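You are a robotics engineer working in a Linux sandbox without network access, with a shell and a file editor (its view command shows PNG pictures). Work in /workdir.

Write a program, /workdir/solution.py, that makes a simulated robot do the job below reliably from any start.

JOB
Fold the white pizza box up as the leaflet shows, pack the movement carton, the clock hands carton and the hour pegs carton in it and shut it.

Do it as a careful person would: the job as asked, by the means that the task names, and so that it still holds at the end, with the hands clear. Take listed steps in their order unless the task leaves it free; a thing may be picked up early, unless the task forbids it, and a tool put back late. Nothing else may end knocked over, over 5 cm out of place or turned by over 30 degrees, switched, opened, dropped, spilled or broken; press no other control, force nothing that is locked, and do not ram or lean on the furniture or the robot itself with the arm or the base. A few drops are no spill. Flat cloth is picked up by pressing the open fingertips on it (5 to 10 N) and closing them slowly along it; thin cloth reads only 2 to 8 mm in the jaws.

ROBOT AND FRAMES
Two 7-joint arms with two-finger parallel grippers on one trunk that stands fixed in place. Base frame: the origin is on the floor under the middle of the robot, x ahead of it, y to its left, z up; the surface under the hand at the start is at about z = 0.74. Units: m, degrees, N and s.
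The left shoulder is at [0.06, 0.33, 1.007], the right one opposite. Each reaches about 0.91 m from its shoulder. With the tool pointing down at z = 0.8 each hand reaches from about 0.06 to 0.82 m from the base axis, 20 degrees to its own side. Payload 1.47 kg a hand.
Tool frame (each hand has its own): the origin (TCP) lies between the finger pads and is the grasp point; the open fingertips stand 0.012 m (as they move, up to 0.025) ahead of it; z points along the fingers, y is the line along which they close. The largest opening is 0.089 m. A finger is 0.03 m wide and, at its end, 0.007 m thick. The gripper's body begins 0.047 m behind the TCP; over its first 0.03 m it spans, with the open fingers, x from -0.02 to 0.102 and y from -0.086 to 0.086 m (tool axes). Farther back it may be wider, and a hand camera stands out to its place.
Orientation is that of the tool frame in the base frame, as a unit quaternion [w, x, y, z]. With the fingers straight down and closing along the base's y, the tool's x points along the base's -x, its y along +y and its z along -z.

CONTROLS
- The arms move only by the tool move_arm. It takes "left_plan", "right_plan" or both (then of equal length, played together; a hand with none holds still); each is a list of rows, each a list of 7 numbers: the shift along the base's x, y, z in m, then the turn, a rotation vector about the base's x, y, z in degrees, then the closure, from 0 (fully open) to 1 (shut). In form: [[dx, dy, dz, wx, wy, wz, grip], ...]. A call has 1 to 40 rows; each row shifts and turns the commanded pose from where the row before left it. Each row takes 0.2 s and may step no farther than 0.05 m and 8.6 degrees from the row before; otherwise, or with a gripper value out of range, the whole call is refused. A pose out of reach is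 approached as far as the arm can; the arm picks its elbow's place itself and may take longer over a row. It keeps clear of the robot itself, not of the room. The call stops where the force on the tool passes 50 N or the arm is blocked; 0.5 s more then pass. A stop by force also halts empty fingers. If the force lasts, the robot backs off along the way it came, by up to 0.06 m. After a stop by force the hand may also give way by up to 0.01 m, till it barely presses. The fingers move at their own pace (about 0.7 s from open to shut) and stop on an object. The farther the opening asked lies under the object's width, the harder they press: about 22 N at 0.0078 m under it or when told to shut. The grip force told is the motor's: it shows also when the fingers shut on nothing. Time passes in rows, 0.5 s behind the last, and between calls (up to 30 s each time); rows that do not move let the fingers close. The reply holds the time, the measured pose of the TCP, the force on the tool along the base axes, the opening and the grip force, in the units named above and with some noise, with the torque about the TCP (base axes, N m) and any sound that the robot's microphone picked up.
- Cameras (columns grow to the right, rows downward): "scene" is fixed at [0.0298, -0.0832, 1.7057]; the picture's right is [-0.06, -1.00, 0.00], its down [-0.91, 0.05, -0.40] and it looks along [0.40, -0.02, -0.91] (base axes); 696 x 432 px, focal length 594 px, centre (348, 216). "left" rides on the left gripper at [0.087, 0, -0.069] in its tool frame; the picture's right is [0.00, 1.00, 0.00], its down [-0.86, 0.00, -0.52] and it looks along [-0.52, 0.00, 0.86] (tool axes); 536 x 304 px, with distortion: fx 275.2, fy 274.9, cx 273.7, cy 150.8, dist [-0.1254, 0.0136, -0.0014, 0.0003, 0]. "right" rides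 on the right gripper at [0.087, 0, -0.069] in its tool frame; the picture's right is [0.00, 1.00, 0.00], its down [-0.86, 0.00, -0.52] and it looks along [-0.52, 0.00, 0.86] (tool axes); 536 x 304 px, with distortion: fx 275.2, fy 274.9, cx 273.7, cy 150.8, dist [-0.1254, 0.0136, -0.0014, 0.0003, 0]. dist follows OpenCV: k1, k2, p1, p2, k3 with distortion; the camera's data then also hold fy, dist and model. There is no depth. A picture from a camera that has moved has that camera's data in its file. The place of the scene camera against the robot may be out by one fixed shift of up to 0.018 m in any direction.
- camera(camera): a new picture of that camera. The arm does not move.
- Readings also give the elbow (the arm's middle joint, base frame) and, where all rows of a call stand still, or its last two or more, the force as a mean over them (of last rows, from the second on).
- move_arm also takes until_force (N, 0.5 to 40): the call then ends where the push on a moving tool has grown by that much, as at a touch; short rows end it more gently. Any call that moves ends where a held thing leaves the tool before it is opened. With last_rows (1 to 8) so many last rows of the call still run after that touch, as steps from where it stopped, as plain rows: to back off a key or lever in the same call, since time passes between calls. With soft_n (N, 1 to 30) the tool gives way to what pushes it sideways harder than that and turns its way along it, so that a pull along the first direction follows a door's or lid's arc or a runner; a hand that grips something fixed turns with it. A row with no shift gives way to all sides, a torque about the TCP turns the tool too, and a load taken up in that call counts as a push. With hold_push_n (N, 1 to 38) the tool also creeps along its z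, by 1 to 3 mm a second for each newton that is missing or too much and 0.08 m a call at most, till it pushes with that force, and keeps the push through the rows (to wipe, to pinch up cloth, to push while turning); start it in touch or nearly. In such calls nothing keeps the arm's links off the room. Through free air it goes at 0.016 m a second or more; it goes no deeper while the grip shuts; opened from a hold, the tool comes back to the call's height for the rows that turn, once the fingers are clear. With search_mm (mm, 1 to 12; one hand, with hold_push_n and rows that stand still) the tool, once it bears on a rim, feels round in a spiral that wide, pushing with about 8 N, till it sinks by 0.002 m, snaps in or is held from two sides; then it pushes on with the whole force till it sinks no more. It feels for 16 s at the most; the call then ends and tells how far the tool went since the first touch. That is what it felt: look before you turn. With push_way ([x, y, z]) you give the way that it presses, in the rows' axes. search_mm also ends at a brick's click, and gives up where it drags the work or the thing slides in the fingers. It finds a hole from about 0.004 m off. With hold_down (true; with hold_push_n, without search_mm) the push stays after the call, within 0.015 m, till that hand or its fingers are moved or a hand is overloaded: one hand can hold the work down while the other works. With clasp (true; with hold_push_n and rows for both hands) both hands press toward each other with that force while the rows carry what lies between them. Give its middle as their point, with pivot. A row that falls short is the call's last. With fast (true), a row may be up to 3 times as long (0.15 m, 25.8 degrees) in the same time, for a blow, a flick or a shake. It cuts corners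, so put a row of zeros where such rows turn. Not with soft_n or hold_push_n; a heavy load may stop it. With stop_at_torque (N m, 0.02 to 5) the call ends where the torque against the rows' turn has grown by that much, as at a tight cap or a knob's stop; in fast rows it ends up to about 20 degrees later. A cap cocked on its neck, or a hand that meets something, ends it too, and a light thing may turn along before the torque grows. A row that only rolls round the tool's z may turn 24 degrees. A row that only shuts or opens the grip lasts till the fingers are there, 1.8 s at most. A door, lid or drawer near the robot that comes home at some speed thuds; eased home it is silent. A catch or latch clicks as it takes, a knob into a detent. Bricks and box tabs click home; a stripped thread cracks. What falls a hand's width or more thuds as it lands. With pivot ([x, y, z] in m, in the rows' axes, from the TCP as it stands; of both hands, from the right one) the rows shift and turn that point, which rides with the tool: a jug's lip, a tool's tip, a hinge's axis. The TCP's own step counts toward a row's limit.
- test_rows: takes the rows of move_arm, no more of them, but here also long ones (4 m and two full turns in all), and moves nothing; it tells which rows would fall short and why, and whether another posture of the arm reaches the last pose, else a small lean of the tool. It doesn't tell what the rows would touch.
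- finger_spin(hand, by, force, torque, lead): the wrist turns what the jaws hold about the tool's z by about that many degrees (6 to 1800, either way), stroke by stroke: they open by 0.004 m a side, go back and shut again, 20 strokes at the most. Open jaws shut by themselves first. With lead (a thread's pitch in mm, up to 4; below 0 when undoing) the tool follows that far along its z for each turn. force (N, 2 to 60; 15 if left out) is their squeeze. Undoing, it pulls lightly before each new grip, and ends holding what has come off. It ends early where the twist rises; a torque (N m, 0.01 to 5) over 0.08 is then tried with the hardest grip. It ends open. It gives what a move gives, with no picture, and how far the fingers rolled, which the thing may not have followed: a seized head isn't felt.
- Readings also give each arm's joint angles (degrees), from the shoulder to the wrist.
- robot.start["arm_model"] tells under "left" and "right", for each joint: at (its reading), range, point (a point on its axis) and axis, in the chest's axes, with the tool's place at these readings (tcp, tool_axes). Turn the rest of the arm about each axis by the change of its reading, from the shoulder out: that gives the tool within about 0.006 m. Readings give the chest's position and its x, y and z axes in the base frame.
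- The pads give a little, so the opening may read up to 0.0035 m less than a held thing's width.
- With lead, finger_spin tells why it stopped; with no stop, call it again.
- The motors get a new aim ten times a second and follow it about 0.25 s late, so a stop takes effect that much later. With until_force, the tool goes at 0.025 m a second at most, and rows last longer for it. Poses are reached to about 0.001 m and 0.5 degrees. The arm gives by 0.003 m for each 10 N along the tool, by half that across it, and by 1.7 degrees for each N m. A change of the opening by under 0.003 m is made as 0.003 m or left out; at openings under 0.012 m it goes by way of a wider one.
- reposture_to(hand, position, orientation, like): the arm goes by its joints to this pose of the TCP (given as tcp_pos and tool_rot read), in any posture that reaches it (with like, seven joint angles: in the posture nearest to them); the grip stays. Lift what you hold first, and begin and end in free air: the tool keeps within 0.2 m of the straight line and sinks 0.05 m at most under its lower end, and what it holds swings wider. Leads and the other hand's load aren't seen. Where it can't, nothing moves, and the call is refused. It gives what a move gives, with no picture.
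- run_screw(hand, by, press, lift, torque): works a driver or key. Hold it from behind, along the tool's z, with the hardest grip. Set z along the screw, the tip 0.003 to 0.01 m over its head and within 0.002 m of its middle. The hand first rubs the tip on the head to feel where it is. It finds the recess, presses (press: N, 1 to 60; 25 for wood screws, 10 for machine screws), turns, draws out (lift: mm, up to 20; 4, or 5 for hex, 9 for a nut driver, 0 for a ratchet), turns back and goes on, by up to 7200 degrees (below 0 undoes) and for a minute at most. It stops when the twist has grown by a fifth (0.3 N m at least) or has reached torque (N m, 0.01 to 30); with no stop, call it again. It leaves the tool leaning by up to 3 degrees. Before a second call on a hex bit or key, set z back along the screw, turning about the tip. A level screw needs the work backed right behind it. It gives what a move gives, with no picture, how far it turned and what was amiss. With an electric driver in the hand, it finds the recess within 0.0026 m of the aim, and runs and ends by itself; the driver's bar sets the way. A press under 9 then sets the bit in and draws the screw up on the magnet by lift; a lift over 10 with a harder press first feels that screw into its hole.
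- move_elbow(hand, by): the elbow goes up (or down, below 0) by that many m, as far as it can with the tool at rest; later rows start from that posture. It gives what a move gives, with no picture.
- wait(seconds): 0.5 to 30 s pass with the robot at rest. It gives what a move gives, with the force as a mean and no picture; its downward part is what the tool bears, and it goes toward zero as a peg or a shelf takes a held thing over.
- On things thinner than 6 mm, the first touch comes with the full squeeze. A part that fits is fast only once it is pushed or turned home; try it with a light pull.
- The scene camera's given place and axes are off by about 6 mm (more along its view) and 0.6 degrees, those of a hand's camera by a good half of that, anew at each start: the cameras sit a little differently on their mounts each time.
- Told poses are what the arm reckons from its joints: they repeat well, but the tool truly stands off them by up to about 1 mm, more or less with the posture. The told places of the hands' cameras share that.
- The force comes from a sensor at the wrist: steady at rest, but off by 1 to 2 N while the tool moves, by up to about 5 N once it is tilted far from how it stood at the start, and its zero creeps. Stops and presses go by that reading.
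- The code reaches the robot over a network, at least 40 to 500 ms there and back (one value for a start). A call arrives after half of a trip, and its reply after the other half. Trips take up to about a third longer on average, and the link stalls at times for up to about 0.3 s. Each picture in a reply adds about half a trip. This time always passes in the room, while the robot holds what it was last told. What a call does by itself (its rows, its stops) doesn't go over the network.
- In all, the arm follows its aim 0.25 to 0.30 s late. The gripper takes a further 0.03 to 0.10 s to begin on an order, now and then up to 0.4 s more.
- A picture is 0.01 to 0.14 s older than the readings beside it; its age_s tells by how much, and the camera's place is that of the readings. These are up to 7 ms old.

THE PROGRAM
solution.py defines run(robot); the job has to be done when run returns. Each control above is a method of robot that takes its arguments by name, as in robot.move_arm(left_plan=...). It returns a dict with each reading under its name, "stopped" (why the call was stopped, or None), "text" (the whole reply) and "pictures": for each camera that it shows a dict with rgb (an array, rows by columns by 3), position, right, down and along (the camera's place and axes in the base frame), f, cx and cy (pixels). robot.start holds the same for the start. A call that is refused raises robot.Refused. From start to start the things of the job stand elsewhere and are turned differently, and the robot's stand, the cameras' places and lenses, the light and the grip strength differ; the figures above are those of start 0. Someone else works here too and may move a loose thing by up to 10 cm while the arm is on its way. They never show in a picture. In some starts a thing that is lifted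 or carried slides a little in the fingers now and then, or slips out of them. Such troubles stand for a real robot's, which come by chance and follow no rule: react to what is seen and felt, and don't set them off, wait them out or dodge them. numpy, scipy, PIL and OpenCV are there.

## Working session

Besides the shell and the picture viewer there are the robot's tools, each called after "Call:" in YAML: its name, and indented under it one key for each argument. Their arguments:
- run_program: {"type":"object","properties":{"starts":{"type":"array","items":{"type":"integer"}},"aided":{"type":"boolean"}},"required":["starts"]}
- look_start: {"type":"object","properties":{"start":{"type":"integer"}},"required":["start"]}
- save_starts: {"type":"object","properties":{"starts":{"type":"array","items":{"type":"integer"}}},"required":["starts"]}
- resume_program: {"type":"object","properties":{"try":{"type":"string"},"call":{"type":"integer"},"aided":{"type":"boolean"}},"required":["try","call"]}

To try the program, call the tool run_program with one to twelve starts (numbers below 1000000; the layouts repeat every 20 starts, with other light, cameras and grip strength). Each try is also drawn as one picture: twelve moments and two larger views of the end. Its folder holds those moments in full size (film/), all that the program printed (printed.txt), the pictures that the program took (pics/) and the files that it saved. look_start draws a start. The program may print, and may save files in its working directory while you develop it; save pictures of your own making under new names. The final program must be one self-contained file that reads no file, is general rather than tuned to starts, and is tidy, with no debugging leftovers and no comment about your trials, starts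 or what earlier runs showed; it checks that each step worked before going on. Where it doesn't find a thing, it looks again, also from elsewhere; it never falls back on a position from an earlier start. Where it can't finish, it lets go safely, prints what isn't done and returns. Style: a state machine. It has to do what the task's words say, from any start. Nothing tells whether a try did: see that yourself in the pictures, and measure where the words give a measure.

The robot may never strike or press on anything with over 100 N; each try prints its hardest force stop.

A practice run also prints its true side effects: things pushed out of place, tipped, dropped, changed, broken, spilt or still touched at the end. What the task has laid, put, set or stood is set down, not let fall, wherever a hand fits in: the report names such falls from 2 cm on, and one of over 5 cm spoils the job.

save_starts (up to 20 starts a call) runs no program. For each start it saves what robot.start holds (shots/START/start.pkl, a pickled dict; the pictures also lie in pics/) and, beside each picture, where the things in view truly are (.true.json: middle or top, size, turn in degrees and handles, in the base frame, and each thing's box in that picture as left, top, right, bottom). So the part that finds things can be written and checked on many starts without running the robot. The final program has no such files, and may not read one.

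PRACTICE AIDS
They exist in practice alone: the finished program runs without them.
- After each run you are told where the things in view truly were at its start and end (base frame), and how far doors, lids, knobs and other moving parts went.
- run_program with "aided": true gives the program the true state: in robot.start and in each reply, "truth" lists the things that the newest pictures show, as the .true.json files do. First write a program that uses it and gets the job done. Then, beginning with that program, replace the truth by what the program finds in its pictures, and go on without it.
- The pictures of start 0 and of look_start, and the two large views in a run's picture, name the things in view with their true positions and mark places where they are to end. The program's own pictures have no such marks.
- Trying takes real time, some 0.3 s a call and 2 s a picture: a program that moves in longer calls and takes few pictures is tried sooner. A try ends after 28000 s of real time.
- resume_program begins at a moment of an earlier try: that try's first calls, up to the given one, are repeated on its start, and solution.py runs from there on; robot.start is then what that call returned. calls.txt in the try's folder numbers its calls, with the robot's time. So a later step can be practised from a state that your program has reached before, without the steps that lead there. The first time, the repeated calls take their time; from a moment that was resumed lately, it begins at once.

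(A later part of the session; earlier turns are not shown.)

Call:
run_program:
  starts: [40,41,42,43,44,45,46,47,48,49]
  aided: true

```text
start 40: the program ran to its end; ended at 175 s after 85 calls; force stops 0; side effects: none; picture: runs/080_start40/film.png
truly, at the start (base frame, m): white pizza box middle [0.423, -0.136, 0.741], turned -174.0 degrees; movement carton middle [0.559, 0.179, 0.763], turned 100.0 degrees; white pizza box inside top [0.423, -0.138, 0.743], turned -174.0 degrees; clock hands carton middle [0.475, 0.163, 0.76], turned 100.0 degrees; hour pegs carton middle [0.401, 0.15, 0.761], turned 100.0 degrees; white pizza box back wall middle [0.436, -0.252, 0.741], turned to -0.0 degrees (shut 90.0, open 0.0); order goods board middle [0.48, 0.164, 0.746], turned 100.0 degrees; white pizza box right side middle [0.303, -0.15, 0.741], turned to 0.0 degrees (shut 90.0, open 0.0); box folding leaflet middle [0.672, -0.198, 0.873], turned -84.0 degrees; white pizza box right back ear middle [0.316, -0.265, 0.741], turned to 0.0 degrees (shut 90.0, open 0.0); white pizza box left side middle [0.543, -0.123, 0.741], turned to 0.0 degrees (shut 90.0, open 0.0); white pizza box left back ear middle [0.556, -0.238, 0.741], turned to 0.0 degrees (shut 90.0, open 0.0); white pizza box front wall middle [0.41, -0.021, 0.741], turned to -0.0 degrees (shut 90.0, open 0.0); white pizza box lid middle [0.449, -0.362, 0.741], turned to 0.0 degrees (shut 90.0, open 0.0); white pizza box inner wall middle [0.404, 0.034, 0.741], turned to 0.0 degrees (shut 90.0, open 0.0); white pizza box wall top middle [0.407, 0.007, 0.741], turned to -0.0 degrees (shut 90.0, open 0.0)
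truly, at the end (base frame, m): white pizza box middle [0.423, -0.136, 0.741], turned -174.0 degrees; movement carton middle [0.448, -0.099, 0.754], turned -84.0 degrees; white pizza box inside top [0.423, -0.138, 0.743], turned -174.0 degrees; clock hands carton middle [0.367, -0.149, 0.751], turned -83.0 degrees; hour pegs carton middle [0.459, -0.172, 0.752], turned 6.0 degrees; white pizza box back wall middle [0.436, -0.252, 0.742], turned to 0.0 degrees (shut 90.0, open 0.0); white pizza box left side middle [0.544, -0.123, 0.742], turned to 0.0 degrees (shut 90.0, open 0.0); white pizza box left back ear middle [0.556, -0.238, 0.742], turned to 0.0 degrees (shut 90.0, open 0.0); white pizza box right side middle [0.303, -0.15, 0.742], turned to 0.0 degrees (shut 90.0, open 0.0); white pizza box front wall middle [0.41, -0.021, 0.742], turned to 0.0 degrees (shut 90.0, open 0.0); box folding leaflet middle [0.672, -0.198, 0.873], turned -84.0 degrees; white pizza box right back ear middle [0.316, -0.265, 0.742], turned to 0.0 degrees (shut 90.0, open 0.0); white pizza box left front ear middle [0.53, -0.006, 0.742], turned to 0.0 degrees (shut 90.0, open 0.0); white pizza box wall top middle [0.407, 0.007, 0.742], turned to -0.0 degrees (shut 90.0, open 0.0); white pizza box lid middle [0.449, -0.362, 0.742], turned to -0.0 degrees (shut 90.0, open 0.0); white pizza box left lid wing middle [0.56, -0.353, 0.742], turned to 0.0 degrees (shut 90.0, open 0.0)
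truly, parts that move: white pizza box back wall turns from 90 (shut) to 0 (open) degrees: -0 at the start, -0 to -0 on the way, 0 at the end; white pizza box right side turns from 90 (shut) to 0 (open) degrees: 0 at the start, 0 to 0 on the way, 0 at the end; white pizza box right back ear turns from 90 (shut) to 0 (open) degrees: 0 at the start, 0 to 0 on the way, 0 at the end; white pizza box left side turns from 90 (shut) to 0 (open) degrees: 0 at the start, 0 to 0 on the way, 0 at the end; white pizza box left back ear turns from 90 (shut) to 0 (open) degrees: 0 at the start, 0 to 0 on the way, 0 at the end; white pizza box front wall turns from 90 (shut) to 0 (open) degrees: -0 at the start, -0 to -0 on the way, 0 at the end; white pizza box lid turns from 90 (shut) to 0 (open) degrees: 0 at the start, 0 to 0 on the way, -0 at the end; white pizza box inner wall turns from 90 (shut) to 0 (open) degrees: 0 at the start, 0 to 0 on the way, -0 at the end
pack the first carton: the fingers did not get down beside the movement carton
The box is folded, packed and shut.

start 41: the program ran to its end; ended at 188 s after 101 calls; force stops 0; side effects: none; picture: runs/080_start41/film.png
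truly, at the start (base frame, m): white pizza box middle [0.459, -0.158, 0.741], turned 178.0 degrees; movement carton middle [0.408, 0.162, 0.763], turned -103.0 degrees; white pizza box inside top [0.459, -0.159, 0.743], turned 178.0 degrees; clock hands carton middle [0.491, 0.143, 0.76], turned -103.0 degrees; hour pegs carton middle [0.564, 0.125, 0.761], turned -103.0 degrees; white pizza box right side middle [0.338, -0.154, 0.741], turned to 0.0 degrees (shut 90.0, open 0.0); white pizza box front wall middle [0.462, -0.041, 0.741], turned to -0.0 degrees (shut 90.0, open 0.0); white pizza box back wall middle [0.456, -0.274, 0.741], turned to -0.0 degrees (shut 90.0, open 0.0); white pizza box wall top middle [0.463, -0.013, 0.741], turned to -0.0 degrees (shut 90.0, open 0.0); white pizza box left side middle [0.58, -0.161, 0.741], turned to 0.0 degrees (shut 90.0, open 0.0); white pizza box right front ear middle [0.342, -0.037, 0.741], turned to -0.0 degrees (shut 90.0, open 0.0); white pizza box right back ear middle [0.335, -0.27, 0.741], turned to 0.0 degrees (shut 90.0, open 0.0); white pizza box inner wall middle [0.464, 0.014, 0.741], turned to 0.0 degrees (shut 90.0, open 0.0); order goods board middle [0.486, 0.144, 0.746], turned -103.0 degrees; white pizza box left front ear middle [0.583, -0.043, 0.741], turned to -0.0 degrees (shut 90.0, open 0.0); white pizza box left back ear middle [0.577, -0.276, 0.741], turned to 0.0 degrees (shut 90.0, open 0.0)
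truly, at the end (base frame, m): white pizza box middle [0.46, -0.158, 0.741], turned 178.0 degrees; movement carton middle [0.492, -0.124, 0.754], turned 179.0 degrees; white pizza box inside top [0.46, -0.159, 0.743], turned 178.0 degrees; clock hands carton middle [0.402, -0.161, 0.751], turned 89.0 degrees; hour pegs carton middle [0.49, -0.198, 0.752], turned 178.0 degrees; white pizza box back wall middle [0.457, -0.274, 0.742], turned to 0.0 degrees (shut 90.0, open 0.0); white pizza box left side middle [0.581, -0.161, 0.742], turned to 0.0 degrees (shut 90.0, open 0.0); white pizza box left back ear middle [0.577, -0.277, 0.742], turned to 0.0 degrees (shut 90.0, open 0.0); white pizza box right side middle [0.338, -0.154, 0.742], turned to 0.0 degrees (shut 90.0, open 0.0); white pizza box front wall middle [0.463, -0.041, 0.742], turned to 0.0 degrees (shut 90.0, open 0.0); white pizza box right back ear middle [0.336, -0.27, 0.742], turned to 0.0 degrees (shut 90.0, open 0.0); white pizza box left front ear middle [0.584, -0.043, 0.742], turned to 0.0 degrees (shut 90.0, open 0.0); white pizza box wall top middle [0.463, -0.014, 0.742], turned to -0.0 degrees (shut 90.0, open 0.0); white pizza box lid middle [0.454, -0.385, 0.742], turned to -0.0 degrees (shut 90.0, open 0.0); white pizza box left lid wing middle [0.565, -0.391, 0.742], turned to 0.0 degrees (shut 90.0, open 0.0); white pizza box inner wall middle [0.464, 0.014, 0.742], turned to -0.0 degrees (shut 90.0, open 0.0)
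truly, parts that move: white pizza box right side turns from 90 (shut) to 0 (open) degrees: 0 at the start, 0 to 0 on the way, 0 at the end; white pizza box front wall turns from 90 (shut) to 0 (open) degrees: -0 at the start, -0 to -0 on the way, 0 at the end; white pizza box back wall turns from 90 (shut) to 0 (open) degrees: -0 at the start, -0 to -0 on the way, 0 at the end; white pizza box wall top turns from 90 (shut) to 0 (open) degrees: -0 at the start, -0 to -0 on the way, -0 at the end; white pizza box left side turns from 90 (shut) to 0 (open) degrees: 0 at the start, 0 to 0 on the way, 0 at the end; white pizza box right front ear turns from 90 (shut) to 0 (open) degrees: -0 at the start, -0 to -0 on the way, 0 at the end; white pizza box right back ear turns from 90 (shut) to 0 (open) degrees: 0 at the start, 0 to 0 on the way, 0 at the end; white pizza box inner wall turns from 90 (shut) to 0 (open) degrees: 0 at the start, 0 to 0 on the way, -0 at the end
pack the first carton: the movement carton is not in view
The box is folded, packed and shut.

start 42: the program ran to its end; ended at 141 s after 76 calls; force stops 0; side effects: none; picture: runs/080_start42/film.png
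truly, at the start (base frame, m): white pizza box middle [0.492, -0.262, 0.741], turned -178.0 degrees; movement carton middle [0.473, 0.001, 0.763], turned 9.0 degrees; white pizza box inside top [0.492, -0.263, 0.743], turned -178.0 degrees; clock hands carton middle [0.459, 0.085, 0.76], turned 9.0 degrees; hour pegs carton middle [0.447, 0.159, 0.761], turned 9.0 degrees; white pizza box back wall middle [0.496, -0.378, 0.741], turned to -0.0 degrees (shut 90.0, open 0.0); white pizza box lid middle [0.5, -0.489, 0.741], turned to 0.0 degrees (shut 90.0, open 0.0); white pizza box right back ear middle [0.375, -0.381, 0.741], turned to 0.0 degrees (shut 90.0, open 0.0); white pizza box left back ear middle [0.617, -0.373, 0.741], turned to 0.0 degrees (shut 90.0, open 0.0); white pizza box right lid wing middle [0.389, -0.496, 0.741], turned to 0.0 degrees (shut 90.0, open 0.0); white pizza box left lid wing middle [0.611, -0.488, 0.741], turned to 0.0 degrees (shut 90.0, open 0.0); white pizza box right side middle [0.371, -0.266, 0.741], turned to 0.0 degrees (shut 90.0, open 0.0); white pizza box left side middle [0.613, -0.258, 0.741], turned to 0.0 degrees (shut 90.0, open 0.0); white pizza box lid flap middle [0.503, -0.595, 0.741], turned to 0.0 degrees (shut 90.0, open 0.0); order goods board middle [0.46, 0.08, 0.746], turned 9.0 degrees; box folding leaflet middle [0.781, -0.286, 0.873], turned -89.0 degrees
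truly, at the end (base frame, m): white pizza box middle [0.448, -0.261, 0.741], turned -179.0 degrees; movement carton middle [0.479, -0.227, 0.754], turned 0.0 degrees; white pizza box inside top [0.448, -0.262, 0.743], turned -179.0 degrees; clock hands carton middle [0.39, -0.265, 0.751], turned -88.0 degrees; white pizza box right side middle [0.327, -0.263, 0.742], turned to 0.0 degrees (shut 90.0, open 0.0); white pizza box back wall middle [0.451, -0.377, 0.741], turned to 0.0 degrees (shut 90.0, open 0.0); white pizza box right back ear middle [0.33, -0.379, 0.742], turned to 0.0 degrees (shut 90.0, open 0.0); white pizza box front wall middle [0.446, -0.144, 0.742], turned to 0.0 degrees (shut 90.0, open 0.0); white pizza box right front ear middle [0.325, -0.146, 0.742], turned to 0.0 degrees (shut 90.0, open 0.0); white pizza box wall top middle [0.445, -0.116, 0.742], turned to -0.0 degrees (shut 90.0, open 0.0); white pizza box left side middle [0.569, -0.258, 0.742], turned to 0.0 degrees (shut 90.0, open 0.0); white pizza box inner wall middle [0.444, -0.089, 0.742], turned to -0.0 degrees (shut 90.0, open 0.0); white pizza box right lid wing middle [0.343, -0.494, 0.742], turned to 0.0 degrees (shut 90.0, open 0.0); white pizza box left back ear middle [0.572, -0.373, 0.742], turned to 0.0 degrees (shut 90.0, open 0.0); white pizza box left front ear middle [0.567, -0.14, 0.742], turned to 0.0 degrees (shut 90.0, open 0.0); white pizza box lid middle [0.454, -0.488, 0.741], turned to -0.0 degrees (shut 90.0, open 0.0)
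truly, parts that move: white pizza box back wall turns from 90 (shut) to 0 (open) degrees: -0 at the start, -0 to -0 on the way, 0 at the end; white pizza box lid turns from 90 (shut) to 0 (open) degrees: 0 at the start, 0 to 0 on the way, -0 at the end; white pizza box right back ear turns from 90 (shut) to 0 (open) degrees: 0 at the start, 0 to 0 on the way, 0 at the end; white pizza box left back ear turns from 90 (shut) to 0 (open) degrees: 0 at the start, 0 to 0 on the way, 0 at the end; white pizza box right lid wing turns from 90 (shut) to 0 (open) degrees: 0 at the start, 0 to 0 on the way, 0 at the end; white pizza box left lid wing turns from 90 (shut) to 0 (open) degrees: 0 at the start, 0 to 0 on the way, 0 at the end; white pizza box right side turns from 90 (shut) to 0 (open) degrees: 0 at the start, 0 to 0 on the way, 0 at the end; white pizza box left side turns from 90 (shut) to 0 (open) degrees: 0 at the start, 0 to 0 on the way, 0 at the end
pack the third carton: there is no room to work
pack the third carton: there is no room to work
pack the third carton: there is no room to work
pack the third carton: there is no room to work
pack the third carton: there is no room to work
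pack the third carton: there is no room to work
Not done: pack the third carton

start 43: the program ran to its end; ended at 145 s after 79 calls; force stops 0; side effects: none; picture: runs/080_start43/film.png
truly, at the start (base frame, m): white pizza box middle [0.421, -0.148, 0.741], turned 178.0 degrees; movement carton middle [0.546, 0.197, 0.763], turned 92.0 degrees; white pizza box inside top [0.421, -0.15, 0.743], turned 178.0 degrees; clock hands carton middle [0.461, 0.194, 0.76], turned 92.0 degrees; hour pegs carton middle [0.386, 0.191, 0.761], turned 92.0 degrees; white pizza box front wall middle [0.425, -0.032, 0.741], turned to -0.0 degrees (shut 90.0, open 0.0); white pizza box left side middle [0.542, -0.152, 0.741], turned to 0.0 degrees (shut 90.0, open 0.0); white pizza box wall top middle [0.426, -0.004, 0.741], turned to -0.0 degrees (shut 90.0, open 0.0); box folding leaflet middle [0.683, -0.167, 0.873], turned -87.0 degrees; white pizza box left front ear middle [0.546, -0.035, 0.741], turned to -0.0 degrees (shut 90.0, open 0.0); white pizza box inner wall middle [0.427, 0.024, 0.741], turned to 0.0 degrees (shut 90.0, open 0.0); white pizza box back wall middle [0.417, -0.264, 0.741], turned to -0.0 degrees (shut 90.0, open 0.0); white pizza box right side middle [0.3, -0.144, 0.741], turned to 0.0 degrees (shut 90.0, open 0.0); white pizza box right front ear middle [0.304, -0.026, 0.741], turned to -0.0 degrees (shut 90.0, open 0.0); white pizza box left back ear middle [0.538, -0.268, 0.741], turned to 0.0 degrees (shut 90.0, open 0.0); order goods board middle [0.466, 0.194, 0.746], turned 92.0 degrees
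truly, at the end (base frame, m): white pizza box middle [0.421, -0.148, 0.741], turned 178.0 degrees; movement carton middle [0.452, -0.117, 0.754], turned -92.0 degrees; white pizza box inside top [0.421, -0.15, 0.743], turned 178.0 degrees; clock hands carton middle [0.363, -0.153, 0.751], turned -92.0 degrees; hour pegs carton middle [0.451, -0.19, 0.752], turned -2.0 degrees; white pizza box back wall middle [0.417, -0.264, 0.741], turned to 0.0 degrees (shut 90.0, open 0.0); white pizza box left side middle [0.542, -0.152, 0.741], turned to 0.0 degrees (shut 90.0, open 0.0); white pizza box left back ear middle [0.538, -0.268, 0.742], turned to 0.0 degrees (shut 90.0, open 0.0); white pizza box right side middle [0.3, -0.144, 0.742], turned to 0.0 degrees (shut 90.0, open 0.0); white pizza box front wall middle [0.425, -0.032, 0.741], turned to 0.0 degrees (shut 90.0, open 0.0); white pizza box right back ear middle [0.296, -0.259, 0.742], turned to 0.0 degrees (shut 90.0, open 0.0); white pizza box left front ear middle [0.546, -0.035, 0.741], turned to -0.0 degrees (shut 90.0, open 0.0); box folding leaflet middle [0.683, -0.167, 0.873], turned -87.0 degrees; white pizza box wall top middle [0.426, -0.004, 0.741], turned to -0.0 degrees (shut 90.0, open 0.0); white pizza box lid middle [0.413, -0.375, 0.742], turned to -0.0 degrees (shut 90.0, open 0.0); white pizza box left lid wing middle [0.524, -0.382, 0.742], turned to 0.0 degrees (shut 90.0, open 0.0)
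truly, parts that move: white pizza box front wall turns from 90 (shut) to 0 (open) degrees: -0 at the start, -0 to -0 on the way, 0 at the end; white pizza box left side turns from 90 (shut) to 0 (open) degrees: 0 at the start, 0 to 0 on the way, 0 at the end; white pizza box wall top turns from 90 (shut) to 0 (open) degrees: -0 at the start, -0 to -0 on the way, -0 at the end; white pizza box left front ear turns from 90 (shut) to 0 (open) degrees: -0 at the start, -0 to -0 on the way, -0 at the end; white pizza box inner wall turns from 90 (shut) to 0 (open) degrees: 0 at the start, 0 to 0 on the way, -0 at the end; white pizza box back wall turns from 90 (shut) to 0 (open) degrees: -0 at the start, -0 to -0 on the way, 0 at the end; white pizza box right side turns from 90 (shut) to 0 (open) degrees: 0 at the start, 0 to 0 on the way, 0 at the end; white pizza box right front ear turns from 90 (shut) to 0 (open) degrees: -0 at the start, -0 to -0 on the way, 0 at the end
The box is folded, packed and shut.

start 44: the program ran to its end; ended at 188 s after 103 calls; force stops 0; side effects: none; picture: runs/080_start44/film.png
truly, at the start (base frame, m): white pizza box middle [0.416, -0.17, 0.741], turned 173.0 degrees; movement carton middle [0.553, 0.101, 0.763], turned 83.0 degrees; white pizza box inside top [0.416, -0.171, 0.743], turned 173.0 degrees; clock hands carton middle [0.469, 0.112, 0.76], turned 83.0 degrees; hour pegs carton middle [0.394, 0.121, 0.761], turned 83.0 degrees; order goods board middle [0.474, 0.111, 0.746], turned 83.0 degrees; green cloth middle [0.482, 0.379, 0.757], its own corners [[0.441, 0.494, 0.741], [0.47, 0.403, 0.74], [0.598, 0.283, 0.741], [0.417, 0.343, 0.741]], 25% lying open; white pizza box inner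 wall middle [0.438, 0.001, 0.741], turned to 0.0 degrees (shut 90.0, open 0.0); white pizza box back wall middle [0.401, -0.285, 0.741], turned to -0.0 degrees (shut 90.0, open 0.0); white pizza box left side middle [0.536, -0.185, 0.741], turned to 0.0 degrees (shut 90.0, open 0.0); white pizza box front wall middle [0.431, -0.054, 0.741], turned to -0.0 degrees (shut 90.0, open 0.0); white pizza box right side middle [0.296, -0.154, 0.741], turned to 0.0 degrees (shut 90.0, open 0.0); white pizza box wall top middle [0.434, -0.027, 0.741], turned to -0.0 degrees (shut 90.0, open 0.0); white pizza box left back ear middle [0.521, -0.3, 0.741], turned to 0.0 degrees (shut 90.0, open 0.0); white pizza box left front ear middle [0.551, -0.068, 0.741], turned to -0.0 degrees (shut 90.0, open 0.0); white pizza box right back ear middle [0.281, -0.269, 0.741], turned to 0.0 degrees (shut 90.0, open 0.0)
truly, at the end (base frame, m): white pizza box middle [0.416, -0.17, 0.741], turned 173.0 degrees; movement carton middle [0.451, -0.142, 0.754], turned -97.0 degrees; white pizza box inside top [0.416, -0.172, 0.743], turned 173.0 degrees; clock hands carton middle [0.36, -0.168, 0.751], turned -98.0 degrees; hour pegs carton middle [0.441, -0.214, 0.752], turned -7.0 degrees; white pizza box back wall middle [0.401, -0.285, 0.741], turned to 0.0 degrees (shut 90.0, open 0.0); white pizza box left side middle [0.536, -0.185, 0.742], turned to 0.0 degrees (shut 90.0, open 0.0); white pizza box left back ear middle [0.521, -0.3, 0.742], turned to 0.0 degrees (shut 90.0, open 0.0); white pizza box right side middle [0.296, -0.154, 0.742], turned to 0.0 degrees (shut 90.0, open 0.0); white pizza box front wall middle [0.431, -0.054, 0.742], turned to 0.0 degrees (shut 90.0,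 open 0.0); white pizza box right back ear middle [0.281, -0.269, 0.742], turned to 0.0 degrees (shut 90.0, open 0.0); white pizza box left front ear middle [0.551, -0.069, 0.742], turned to 0.0 degrees (shut 90.0, open 0.0); white pizza box wall top middle [0.434, -0.027, 0.742], turned to -0.0 degrees (shut 90.0, open 0.0); white pizza box lid middle [0.387, -0.395, 0.742], turned to -0.0 degrees (shut 90.0, open 0.0); white pizza box lid flap middle [0.374, -0.501, 0.741], turned to 0.0 degrees (shut 90.0, open 0.0); white pizza box left lid wing middle [0.497, -0.413, 0.742], turned to 0.0 degrees (shut 90.0, open 0.0)
truly, parts that move: white pizza box inner wall turns from 90 (shut) to 0 (open) degrees: 0 at the start, 0 to 0 on the way, -0 at the end; white pizza box back wall turns from 90 (shut) to 0 (open) degrees: -0 at the start, -0 to -0 on the way, 0 at the end; white pizza box left side turns from 90 (shut) to 0 (open) degrees: 0 at the start, 0 to 0 on the way, 0 at the end; white pizza box front wall turns from 90 (shut) to 0 (open) degrees: -0 at the start, -0 to -0 on the way, 0 at the end; white pizza box right side turns from 90 (shut) to 0 (open) degrees: 0 at the start, 0 to 0 on the way, 0 at the end; white pizza box wall top turns from 90 (shut) to 0 (open) degrees: -0 at the start, -0 to -0 on the way, -0 at the end; white pizza box left back ear turns from 90 (shut) to 0 (open) degrees: 0 at the start, 0 to 0 on the way, 0 at the end; white pizza box left front ear turns from 90 (shut) to 0 (open) degrees: -0 at the start, -0 to -0 on the way, 0 at the end
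pack the first carton: stopped in row 7 (left hand): the held thing left the tool; the commanded pose is now the measured one
The box is folded, packed and shut.

start 45: the program ran to its end; ended at 175 s after 94 calls; force stops 0; side effects: none; picture: runs/080_start45/film.png
truly, at the start (base frame, m): white pizza box middle [0.43, -0.136, 0.741], turned 153.0 degrees; movement carton middle [0.353, 0.182, 0.763], turned -95.0 degrees; white pizza box inside top [0.429, -0.138, 0.743], turned 153.0 degrees; clock hands carton middle [0.437, 0.175, 0.76], turned -95.0 degrees; hour pegs carton middle [0.512, 0.168, 0.761], turned -95.0 degrees; green cloth middle [0.532, 0.479, 0.757], its own corners [[0.491, 0.594, 0.741], [0.52, 0.503, 0.74], [0.648, 0.383, 0.741], [0.467, 0.443, 0.741]], 25% lying open; white pizza box back wall middle [0.376, -0.24, 0.741], turned to -0.0 degrees (shut 90.0, open 0.0); order goods board middle [0.432, 0.175, 0.746], turned -95.0 degrees; white pizza box left back ear middle [0.484, -0.295, 0.741], turned to 0.0 degrees (shut 90.0, open 0.0); white pizza box left side middle [0.537, -0.192, 0.741], turned to 0.0 degrees (shut 90.0, open 0.0); white pizza box right back ear middle [0.269, -0.184, 0.741], turned to 0.0 degrees (shut 90.0, open 0.0); white pizza box right side middle [0.322, -0.081, 0.741], turned to 0.0 degrees (shut 90.0, open 0.0); white pizza box lid middle [0.326, -0.338, 0.741], turned to -0.0 degrees (shut 90.0, open 0.0); white pizza box front wall middle [0.483, -0.033, 0.741], turned to -0.0 degrees (shut 90.0, open 0.0); white pizza box left lid wing middle [0.423, -0.392, 0.741], turned to 0.0 degrees (shut 90.0, open 0.0); white pizza box left front ear middle [0.591, -0.087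, 0.741], turned to -0.0 degrees (shut 90.0, open 0.0)
truly, at the end (base frame, m): white pizza box middle [0.43, -0.136, 0.741], turned 153.0 degrees; movement carton middle [0.473, -0.119, 0.754], turned 153.0 degrees; white pizza box inside top [0.429, -0.138, 0.743], turned 153.0 degrees; clock hands carton middle [0.379, -0.112, 0.751], turned -117.0 degrees; hour pegs carton middle [0.439, -0.185, 0.752], turned 152.0 degrees; white pizza box back wall middle [0.376, -0.24, 0.742], turned to 0.0 degrees (shut 90.0, open 0.0); white pizza box left side middle [0.537, -0.192, 0.742], turned to 0.0 degrees (shut 90.0, open 0.0); white pizza box left back ear middle [0.484, -0.295, 0.742], turned to 0.0 degrees (shut 90.0, open 0.0); white pizza box right side middle [0.322, -0.081, 0.742], turned to 0.0 degrees (shut 90.0, open 0.0); white pizza box front wall middle [0.483, -0.033, 0.742], turned to 0.0 degrees (shut 90.0, open 0.0); white pizza box right back ear middle [0.269, -0.184, 0.742], turned to 0.0 degrees (shut 90.0, open 0.0); white pizza box left front ear middle [0.591, -0.087, 0.742], turned to 0.0 degrees (shut 90.0, open 0.0); white pizza box wall top middle [0.496, -0.008, 0.742], turned to -0.0 degrees (shut 90.0, open 0.0); white pizza box lid middle [0.326, -0.338, 0.742], turned to -0.0 degrees (shut 90.0, open 0.0); white pizza box left lid wing middle [0.423, -0.392, 0.742], turned to 0.0 degrees (shut 90.0, open 0.0); white pizza box lid flap middle [0.277, -0.433, 0.741], turned to 0.0 degrees (shut 90.0, open 0.0)
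truly, parts that move: white pizza box back wall turns from 90 (shut) to 0 (open) degrees: -0 at the start, -0 to -0 on the way, 0 at the end; white pizza box left back ear turns from 90 (shut) to 0 (open) degrees: 0 at the start, 0 to 0 on the way, 0 at the end; white pizza box left side turns from 90 (shut) to 0 (open) degrees: 0 at the start, 0 to 0 on the way, 0 at the end; white pizza box right back ear turns from 90 (shut) to 0 (open) degrees: 0 at the start, 0 to 0 on the way, 0 at the end; white pizza box right side turns from 90 (shut) to 0 (open) degrees: 0 at the start, 0 to 0 on the way, 0 at the end; white pizza box lid turns from 90 (shut) to 0 (open) degrees: -0 at the start, -0 to -0 on the way, -0 at the end; white pizza box front wall turns from 90 (shut) to 0 (open) degrees: -0 at the start, -0 to -0 on the way, 0 at the end; white pizza box left lid wing turns from 90 (shut) to 0 (open) degrees: 0 at the start, 0 to 0 on the way, 0 at the end
pack the first carton: the fingers did not get down beside the movement carton
The box is folded, packed and shut.

start 46: the program ran to its end; ended at 146 s after 77 calls; force stops 0; side effects: none; picture: runs/080_start46/film.png
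truly, at the start (base frame, m): white pizza box middle [0.524, -0.078, 0.741], turned -174.0 degrees; movement carton middle [0.454, 0.223, 0.763], turned -88.0 degrees; white pizza box inside top [0.524, -0.08, 0.743], turned -174.0 degrees; clock hands carton middle [0.538, 0.225, 0.76], turned -88.0 degrees; hour pegs carton middle [0.613, 0.227, 0.761], turned -88.0 degrees; white pizza box right side middle [0.403, -0.091, 0.741], turned to 0.0 degrees (shut 90.0, open 0.0); white pizza box right back ear middle [0.416, -0.206, 0.741], turned to 0.0 degrees (shut 90.0, open 0.0); white pizza box back wall middle [0.536, -0.194, 0.741], turned to -0.0 degrees (shut 90.0, open 0.0); white pizza box right front ear middle [0.391, 0.026, 0.741], turned to -0.0 degrees (shut 90.0, open 0.0); white pizza box front wall middle [0.512, 0.037, 0.741], turned to -0.0 degrees (shut 90.0, open 0.0); white pizza box wall top middle [0.509, 0.065, 0.741], turned to -0.0 degrees (shut 90.0, open 0.0); white pizza box left side middle [0.644, -0.066, 0.741], turned to 0.0 degrees (shut 90.0, open 0.0); white pizza box inner wall middle [0.506, 0.092, 0.741], turned to 0.0 degrees (shut 90.0, open 0.0); white pizza box right lid wing middle [0.438, -0.319, 0.741], turned to 0.0 degrees (shut 90.0, open 0.0); white pizza box left back ear middle [0.656, -0.181, 0.741], turned to 0.0 degrees (shut 90.0, open 0.0); white pizza box lid middle [0.548, -0.304, 0.741], turned to 0.0 degrees (shut 90.0, open 0.0)
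truly, at the end (base frame, m): white pizza box middle [0.524, -0.079, 0.741], turned -174.0 degrees; movement carton middle [0.55, -0.04, 0.754], turned 96.0 degrees; white pizza box inside top [0.524, -0.08, 0.743], turned -174.0 degrees; clock hands carton middle [0.467, -0.086, 0.751], turned 96.0 degrees; hour pegs carton middle [0.557, -0.112, 0.752], turned -174.0 degrees; white pizza box back wall middle [0.536, -0.194, 0.742], turned to 0.0 degrees (shut 90.0, open 0.0); white pizza box left side middle [0.644, -0.066, 0.742], turned to 0.0 degrees (shut 90.0, open 0.0); white pizza box left back ear middle [0.656, -0.181, 0.742], turned to 0.0 degrees (shut 90.0, open 0.0); white pizza box right side middle [0.403, -0.091, 0.742], turned to 0.0 degrees (shut 90.0, open 0.0); white pizza box front wall middle [0.512, 0.037, 0.742], turned to 0.0 degrees (shut 90.0, open 0.0); white pizza box right back ear middle [0.416, -0.206, 0.742], turned to 0.0 degrees (shut 90.0, open 0.0); white pizza box left front ear middle [0.632, 0.051, 0.742], turned to 0.0 degrees (shut 90.0, open 0.0); white pizza box wall top middle [0.509, 0.065, 0.742], turned to -0.0 degrees (shut 90.0, open 0.0); white pizza box lid middle [0.548, -0.305, 0.742], turned to -0.0 degrees (shut 90.0, open 0.0); white pizza box left lid wing middle [0.659, -0.296, 0.742], turned to 0.0 degrees (shut 90.0, open 0.0); white pizza box inner wall middle [0.506, 0.092, 0.742], turned to -0.0 degrees (shut 90.0, open 0.0)
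truly, parts that move: white pizza box right side turns from 90 (shut) to 0 (open) degrees: 0 at the start, 0 to 0 on the way, 0 at the end; white pizza box right back ear turns from 90 (shut) to 0 (open) degrees: 0 at the start, 0 to 0 on the way, 0 at the end; white pizza box back wall turns from 90 (shut) to 0 (open) degrees: -0 at the start, -0 to -0 on the way, 0 at the end; white pizza box right front ear turns from 90 (shut) to 0 (open) degrees: -0 at the start, -0 to -0 on the way, 0 at the end; white pizza box front wall turns from 90 (shut) to 0 (open) degrees: -0 at the start, -0 to -0 on the way, 0 at the end; white pizza box wall top turns from 90 (shut) to 0 (open) degrees: -0 at the start, -0 to -0 on the way, -0 at the end; white pizza box left side turns from 90 (shut) to 0 (open) degrees: 0 at the start, 0 to 0 on the way, 0 at the end; white pizza box inner wall turns from 90 (shut) to 0 (open) degrees: 0 at the start, 0 to 0 on the way, -0 at the end
The box is folded, packed and shut.

start 47: the program ran to its end; ended at 115 s after 78 calls; force stops 0; side effects: none; picture: runs/080_start47/film.png
truly, at the start (base frame, m): white pizza box middle [0.448, -0.137, 0.741], turned -171.0 degrees; movement carton middle [0.524, 0.165, 0.763], turned 72.0 degrees; white pizza box inside top [0.448, -0.139, 0.743], turned -171.0 degrees; clock hands carton middle [0.444, 0.191, 0.76], turned 72.0 degrees; hour pegs carton middle [0.372, 0.215, 0.761], turned 72.0 degrees; white pizza box front wall middle [0.431, -0.022, 0.741], turned to -0.0 degrees (shut 90.0, open 0.0); white pizza box left side middle [0.568, -0.119, 0.741], turned to 0.0 degrees (shut 90.0, open 0.0); white pizza box right side middle [0.328, -0.155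, 0.741], turned to 0.0 degrees (shut 90.0, open 0.0); white pizza box wall top middle [0.426, 0.005, 0.741], turned to -0.0 degrees (shut 90.0, open 0.0); white pizza box back wall middle [0.466, -0.252, 0.741], turned to -0.0 degrees (shut 90.0, open 0.0); white pizza box inner wall middle [0.422, 0.032, 0.741], turned to -0.0 degrees (shut 90.0, open 0.0); white pizza box left front ear middle [0.55, -0.003, 0.741], turned to -0.0 degrees (shut 90.0, open 0.0); white pizza box right front ear middle [0.311, -0.039, 0.741], turned to -0.0 degrees (shut 90.0, open 0.0); white pizza box left back ear middle [0.585, -0.234, 0.741], turned to 0.0 degrees (shut 90.0, open 0.0); white pizza box right back ear middle [0.346, -0.27, 0.741], turned to 0.0 degrees (shut 90.0, open 0.0); order goods board middle [0.448, 0.19, 0.746], turned 72.0 degrees
truly, at the end (base frame, m): white pizza box middle [0.448, -0.137, 0.741], turned -171.0 degrees; movement carton middle [0.524, 0.165, 0.763], turned 72.0 degrees; white pizza box inside top [0.448, -0.139, 0.743], turned -171.0 degrees; clock hands carton middle [0.444, 0.191, 0.76], turned 72.0 degrees; hour pegs carton middle [0.372, 0.215, 0.761], turned 72.0 degrees; order goods board middle [0.448, 0.19, 0.746], turned 72.0 degrees; white pizza box right side middle [0.328, -0.155, 0.741], turned to 0.0 degrees (shut 90.0, open 0.0); white pizza box back wall middle [0.466, -0.252, 0.741], turned to -0.0 degrees (shut 90.0, open 0.0); white pizza box inner wall middle [0.422, 0.032, 0.741], turned to -0.0 degrees (shut 90.0, open 0.0); white pizza box right back ear middle [0.346, -0.27, 0.741], turned to 0.0 degrees (shut 90.0, open 0.0); white pizza box front wall middle [0.431, -0.022, 0.741], turned to -0.0 degrees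 (shut 90.0, open 0.0); white pizza box left side middle [0.568, -0.119, 0.741], turned to 0.0 degrees (shut 90.0, open 0.0); white pizza box wall top middle [0.426, 0.005, 0.741], turned to -0.0 degrees (shut 90.0, open 0.0); white pizza box right front ear middle [0.311, -0.039, 0.741], turned to -0.0 degrees (shut 90.0, open 0.0); white pizza box left back ear middle [0.585, -0.234, 0.741], turned to 0.0 degrees (shut 90.0, open 0.0); white pizza box left front ear middle [0.55, -0.003, 0.741], turned to -0.0 degrees (shut 90.0, open 0.0)
truly, parts that move: white pizza box front wall turns from 90 (shut) to 0 (open) degrees: -0 at the start, -0 to -0 on the way, -0 at the end; white pizza box left side turns from 90 (shut) to 0 (open) degrees: 0 at the start, 0 to 0 on the way, 0 at the end; white pizza box right side turns from 90 (shut) to 0 (open) degrees: 0 at the start, 0 to 0 on the way, 0 at the end; white pizza box wall top turns from 90 (shut) to 0 (open) degrees: -0 at the start, -0 to -0 on the way, -0 at the end; white pizza box back wall turns from 90 (shut) to 0 (open) degrees: -0 at the start, -0 to -0 on the way, -0 at the end; white pizza box inner wall turns from 90 (shut) to 0 (open) degrees: -0 at the start, -0 to -0 on the way, -0 at the end; white pizza box left front ear turns from 90 (shut) to 0 (open) degrees: -0 at the start, -0 to -0 on the way, -0 at the end; white pizza box right front ear turns from 90 (shut) to 0 (open) degrees: -0 at the start, -0 to -0 on the way, -0 at the end
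find the things: the leaflet is not in view
find the things: the leaflet is not in view
find the things: the leaflet is not in view
find the things: the leaflet is not in view
find the things: the leaflet is not in view
find the things: the leaflet is not in view
Not done: find the things, pack the first carton, pack the second carton, pack the third carton

start 48: the program ran to its end; ended at 144 s after 76 calls; force stops 0; side effects: none; picture: runs/080_start48/film.png
truly, at the start (base frame, m): white pizza box middle [0.497, -0.107, 0.741], turned 175.0 degrees; movement carton middle [0.471, 0.252, 0.763], turned -89.0 degrees; white pizza box inside top [0.497, -0.109, 0.743], turned 175.0 degrees; clock hands carton middle [0.556, 0.253, 0.76], turned -89.0 degrees; hour pegs carton middle [0.631, 0.254, 0.761], turned -89.0 degrees; order goods board middle [0.551, 0.253, 0.746], turned -89.0 degrees; white pizza box right side middle [0.377, -0.097, 0.741], turned to 0.0 degrees (shut 90.0, open 0.0); white pizza box right back ear middle [0.367, -0.212, 0.741], turned to 0.0 degrees (shut 90.0, open 0.0); white pizza box right front ear middle [0.387, 0.02, 0.741], turned to -0.0 degrees (shut 90.0, open 0.0); white pizza box back wall middle [0.487, -0.223, 0.741], turned to -0.0 degrees (shut 90.0, open 0.0); green cloth middle [0.582, 0.479, 0.757], its own corners [[0.541, 0.594, 0.741], [0.57, 0.503, 0.74], [0.698, 0.383, 0.741], [0.517, 0.443, 0.741]], 25% lying open; white pizza box front wall middle [0.507, 0.009, 0.741], turned to -0.0 degrees (shut 90.0, open 0.0); white pizza box right lid wing middle [0.367, -0.327, 0.741], turned to 0.0 degrees (shut 90.0, open 0.0); white pizza box wall top middle [0.51, 0.036, 0.741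], turned to -0.0 degrees (shut 90.0, open 0.0); white pizza box inner wall middle [0.512, 0.064, 0.741], turned to 0.0 degrees (shut 90.0, open 0.0); white pizza box lid middle [0.478, -0.334, 0.741], turned to 0.0 degrees (shut 90.0, open 0.0)
truly, at the end (base frame, m): white pizza box middle [0.498, -0.107, 0.741], turned 175.0 degrees; movement carton middle [0.529, -0.074, 0.754], turned -95.0 degrees; white pizza box inside top [0.497, -0.109, 0.743], turned 175.0 degrees; clock hands carton middle [0.44, -0.106, 0.751], turned 85.0 degrees; hour pegs carton middle [0.523, -0.148, 0.752], turned 175.0 degrees; white pizza box back wall middle [0.488, -0.223, 0.742], turned to 0.0 degrees (shut 90.0, open 0.0); white pizza box left side middle [0.618, -0.118, 0.742], turned to 0.0 degrees (shut 90.0, open 0.0); white pizza box left back ear middle [0.608, -0.233, 0.742], turned to 0.0 degrees (shut 90.0, open 0.0); white pizza box right side middle [0.377, -0.097, 0.742], turned to 0.0 degrees (shut 90.0, open 0.0); white pizza box front wall middle [0.508, 0.008, 0.742], turned to 0.0 degrees (shut 90.0, open 0.0); white pizza box right back ear middle [0.367, -0.212, 0.742], turned to 0.0 degrees (shut 90.0, open 0.0); white pizza box left front ear middle [0.628, -0.001, 0.742], turned to 0.0 degrees (shut 90.0, open 0.0); white pizza box wall top middle [0.51, 0.036, 0.742], turned to -0.0 degrees (shut 90.0, open 0.0); white pizza box lid middle [0.478, -0.334, 0.742], turned to -0.0 degrees (shut 90.0, open 0.0); white pizza box left lid wing middle [0.588, -0.347, 0.742], turned to 0.0 degrees (shut 90.0, open 0.0); white pizza box inner wall middle [0.512, 0.063, 0.742], turned to -0.0 degrees (shut 90.0, open 0.0)
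truly, parts that move: white pizza box right side turns from 90 (shut) to 0 (open) degrees: 0 at the start, 0 to 0 on the way, 0 at the end; white pizza box right back ear turns from 90 (shut) to 0 (open) degrees: 0 at the start, 0 to 0 on the way, 0 at the end; white pizza box right front ear turns from 90 (shut) to 0 (open) degrees: -0 at the start, -0 to -0 on the way, 0 at the end; white pizza box back wall turns from 90 (shut) to 0 (open) degrees: -0 at the start, -0 to -0 on the way, 0 at the end; white pizza box front wall turns from 90 (shut) to 0 (open) degrees: -0 at the start, -0 to -0 on the way, 0 at the end; white pizza box right lid wing turns from 90 (shut) to 0 (open) degrees: 0 at the start, 0 to 0 on the way, 0 at the end; white pizza box wall top turns from 90 (shut) to 0 (open) degrees: -0 at the start, -0 to -0 on the way, -0 at the end; white pizza box inner wall turns from 90 (shut) to 0 (open) degrees: 0 at the start, 0 to 0 on the way, -0 at the end
The box is folded, packed and shut.

start 49: the program ran to its end; ended at 264 s after 173 calls; force stops 0; side effects: none; picture: runs/080_start49/film.png
truly, at the start (base frame, m): white pizza box middle [0.546, -0.247, 0.741], turned 152.0 degrees; movement carton middle [0.65, 0.045, 0.763], turned 78.0 degrees; white pizza box inside top [0.545, -0.249, 0.743], turned 152.0 degrees; clock hands carton middle [0.567, 0.063, 0.76], turned 78.0 degrees; hour pegs carton middle [0.494, 0.078, 0.761], turned 78.0 degrees; white pizza box back wall middle [0.491, -0.35, 0.741], turned to -0.0 degrees (shut 90.0, open 0.0); white pizza box left back ear middle [0.597, -0.407, 0.741], turned to 0.0 degrees (shut 90.0, open 0.0); white pizza box right back ear middle [0.384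, -0.292, 0.741], turned to 0.0 degrees (shut 90.0, open 0.0); white pizza box left side middle [0.652, -0.305, 0.741], turned to 0.0 degrees (shut 90.0, open 0.0); white pizza box right side middle [0.439, -0.19, 0.741], turned to 0.0 degrees (shut 90.0, open 0.0); white pizza box lid middle [0.438, -0.447, 0.741], turned to -0.0 degrees (shut 90.0, open 0.0); white pizza box front wall middle [0.601, -0.145, 0.741], turned to -0.0 degrees (shut 90.0, open 0.0); white pizza box left lid wing middle [0.534, -0.503, 0.741], turned to 0.0 degrees (shut 90.0, open 0.0); white pizza box right lid wing middle [0.339, -0.398, 0.741], turned to 0.0 degrees (shut 90.0, open 0.0); white pizza box wall top middle [0.614, -0.121, 0.741], turned to -0.0 degrees (shut 90.0, open 0.0); white pizza box left front ear middle [0.708, -0.201, 0.741], turned to -0.0 degrees (shut 90.0, open 0.0)
truly, at the end (base frame, m): white pizza box middle [0.501, -0.204, 0.741], turned 161.0 degrees; movement carton middle [0.541, -0.181, 0.754], turned 72.0 degrees; white pizza box inside top [0.5, -0.206, 0.743], turned 161.0 degrees; clock hands carton middle [0.445, -0.189, 0.751], turned 72.0 degrees; hour pegs carton middle [0.494, 0.078, 0.761], turned 78.0 degrees; white pizza box back wall middle [0.463, -0.314, 0.742], turned to 0.0 degrees (shut 90.0, open 0.0); white pizza box right back ear middle [0.349, -0.274, 0.742], turned to 0.0 degrees (shut 90.0, open 0.0); white pizza box right side middle [0.386, -0.165, 0.742], turned to 0.0 degrees (shut 90.0, open 0.0); white pizza box left back ear middle [0.578, -0.353, 0.742], turned to 0.0 degrees (shut 90.0, open 0.0); white pizza box left side middle [0.615, -0.243, 0.742], turned to 0.0 degrees (shut 90.0, open 0.0); white pizza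 box lid middle [0.427, -0.419, 0.742], turned to -0.0 degrees (shut 90.0, open 0.0); white pizza box front wall middle [0.538, -0.094, 0.742], turned to 0.0 degrees (shut 90.0, open 0.0); white pizza box right lid wing middle [0.321, -0.386, 0.742], turned to 0.0 degrees (shut 90.0, open 0.0); white pizza box wall top middle [0.547, -0.068, 0.742], turned to -0.0 degrees (shut 90.0, open 0.0); white pizza box left lid wing middle [0.531, -0.458, 0.742], turned to 0.0 degrees (shut 90.0, open 0.0); white pizza box right front ear middle [0.424, -0.054, 0.742], turned to 0.0 degrees (shut 90.0, open 0.0)
truly, parts that move: white pizza box back wall turns from 90 (shut) to 0 (open) degrees: -0 at the start, -0 to -0 on the way, 0 at the end; white pizza box left back ear turns from 90 (shut) to 0 (open) degrees: 0 at the start, 0 to 0 on the way, 0 at the end; white pizza box right back ear turns from 90 (shut) to 0 (open) degrees: 0 at the start, 0 to 0 on the way, 0 at the end; white pizza box left side turns from 90 (shut) to 0 (open) degrees: 0 at the start, 0 to 0 on the way, 0 at the end; white pizza box right side turns from 90 (shut) to 0 (open) degrees: 0 at the start, 0 to 0 on the way, 0 at the end; white pizza box lid turns from 90 (shut) to 0 (open) degrees: -0 at the start, -0 to -0 on the way, -0 at the end; white pizza box front wall turns from 90 (shut) to 0 (open) degrees: -0 at the start, -0 to -0 on the way, 0 at the end; white pizza box left lid wing turns from 90 (shut) to 0 (open) degrees: 0 at the start, 0 to 0 on the way, 0 at the end
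pack the first carton: there is no room to work
pack the third carton: the right hand met something on its way down
pack the third carton: the right hand met something on its way down
pack the third carton: the right hand met something on its way down
pack the third carton: the right hand met something on its way down
pack the third carton: the right hand met something on its way down
pack the third carton: the right hand met something on its way down
Not done: pack the third carton
```

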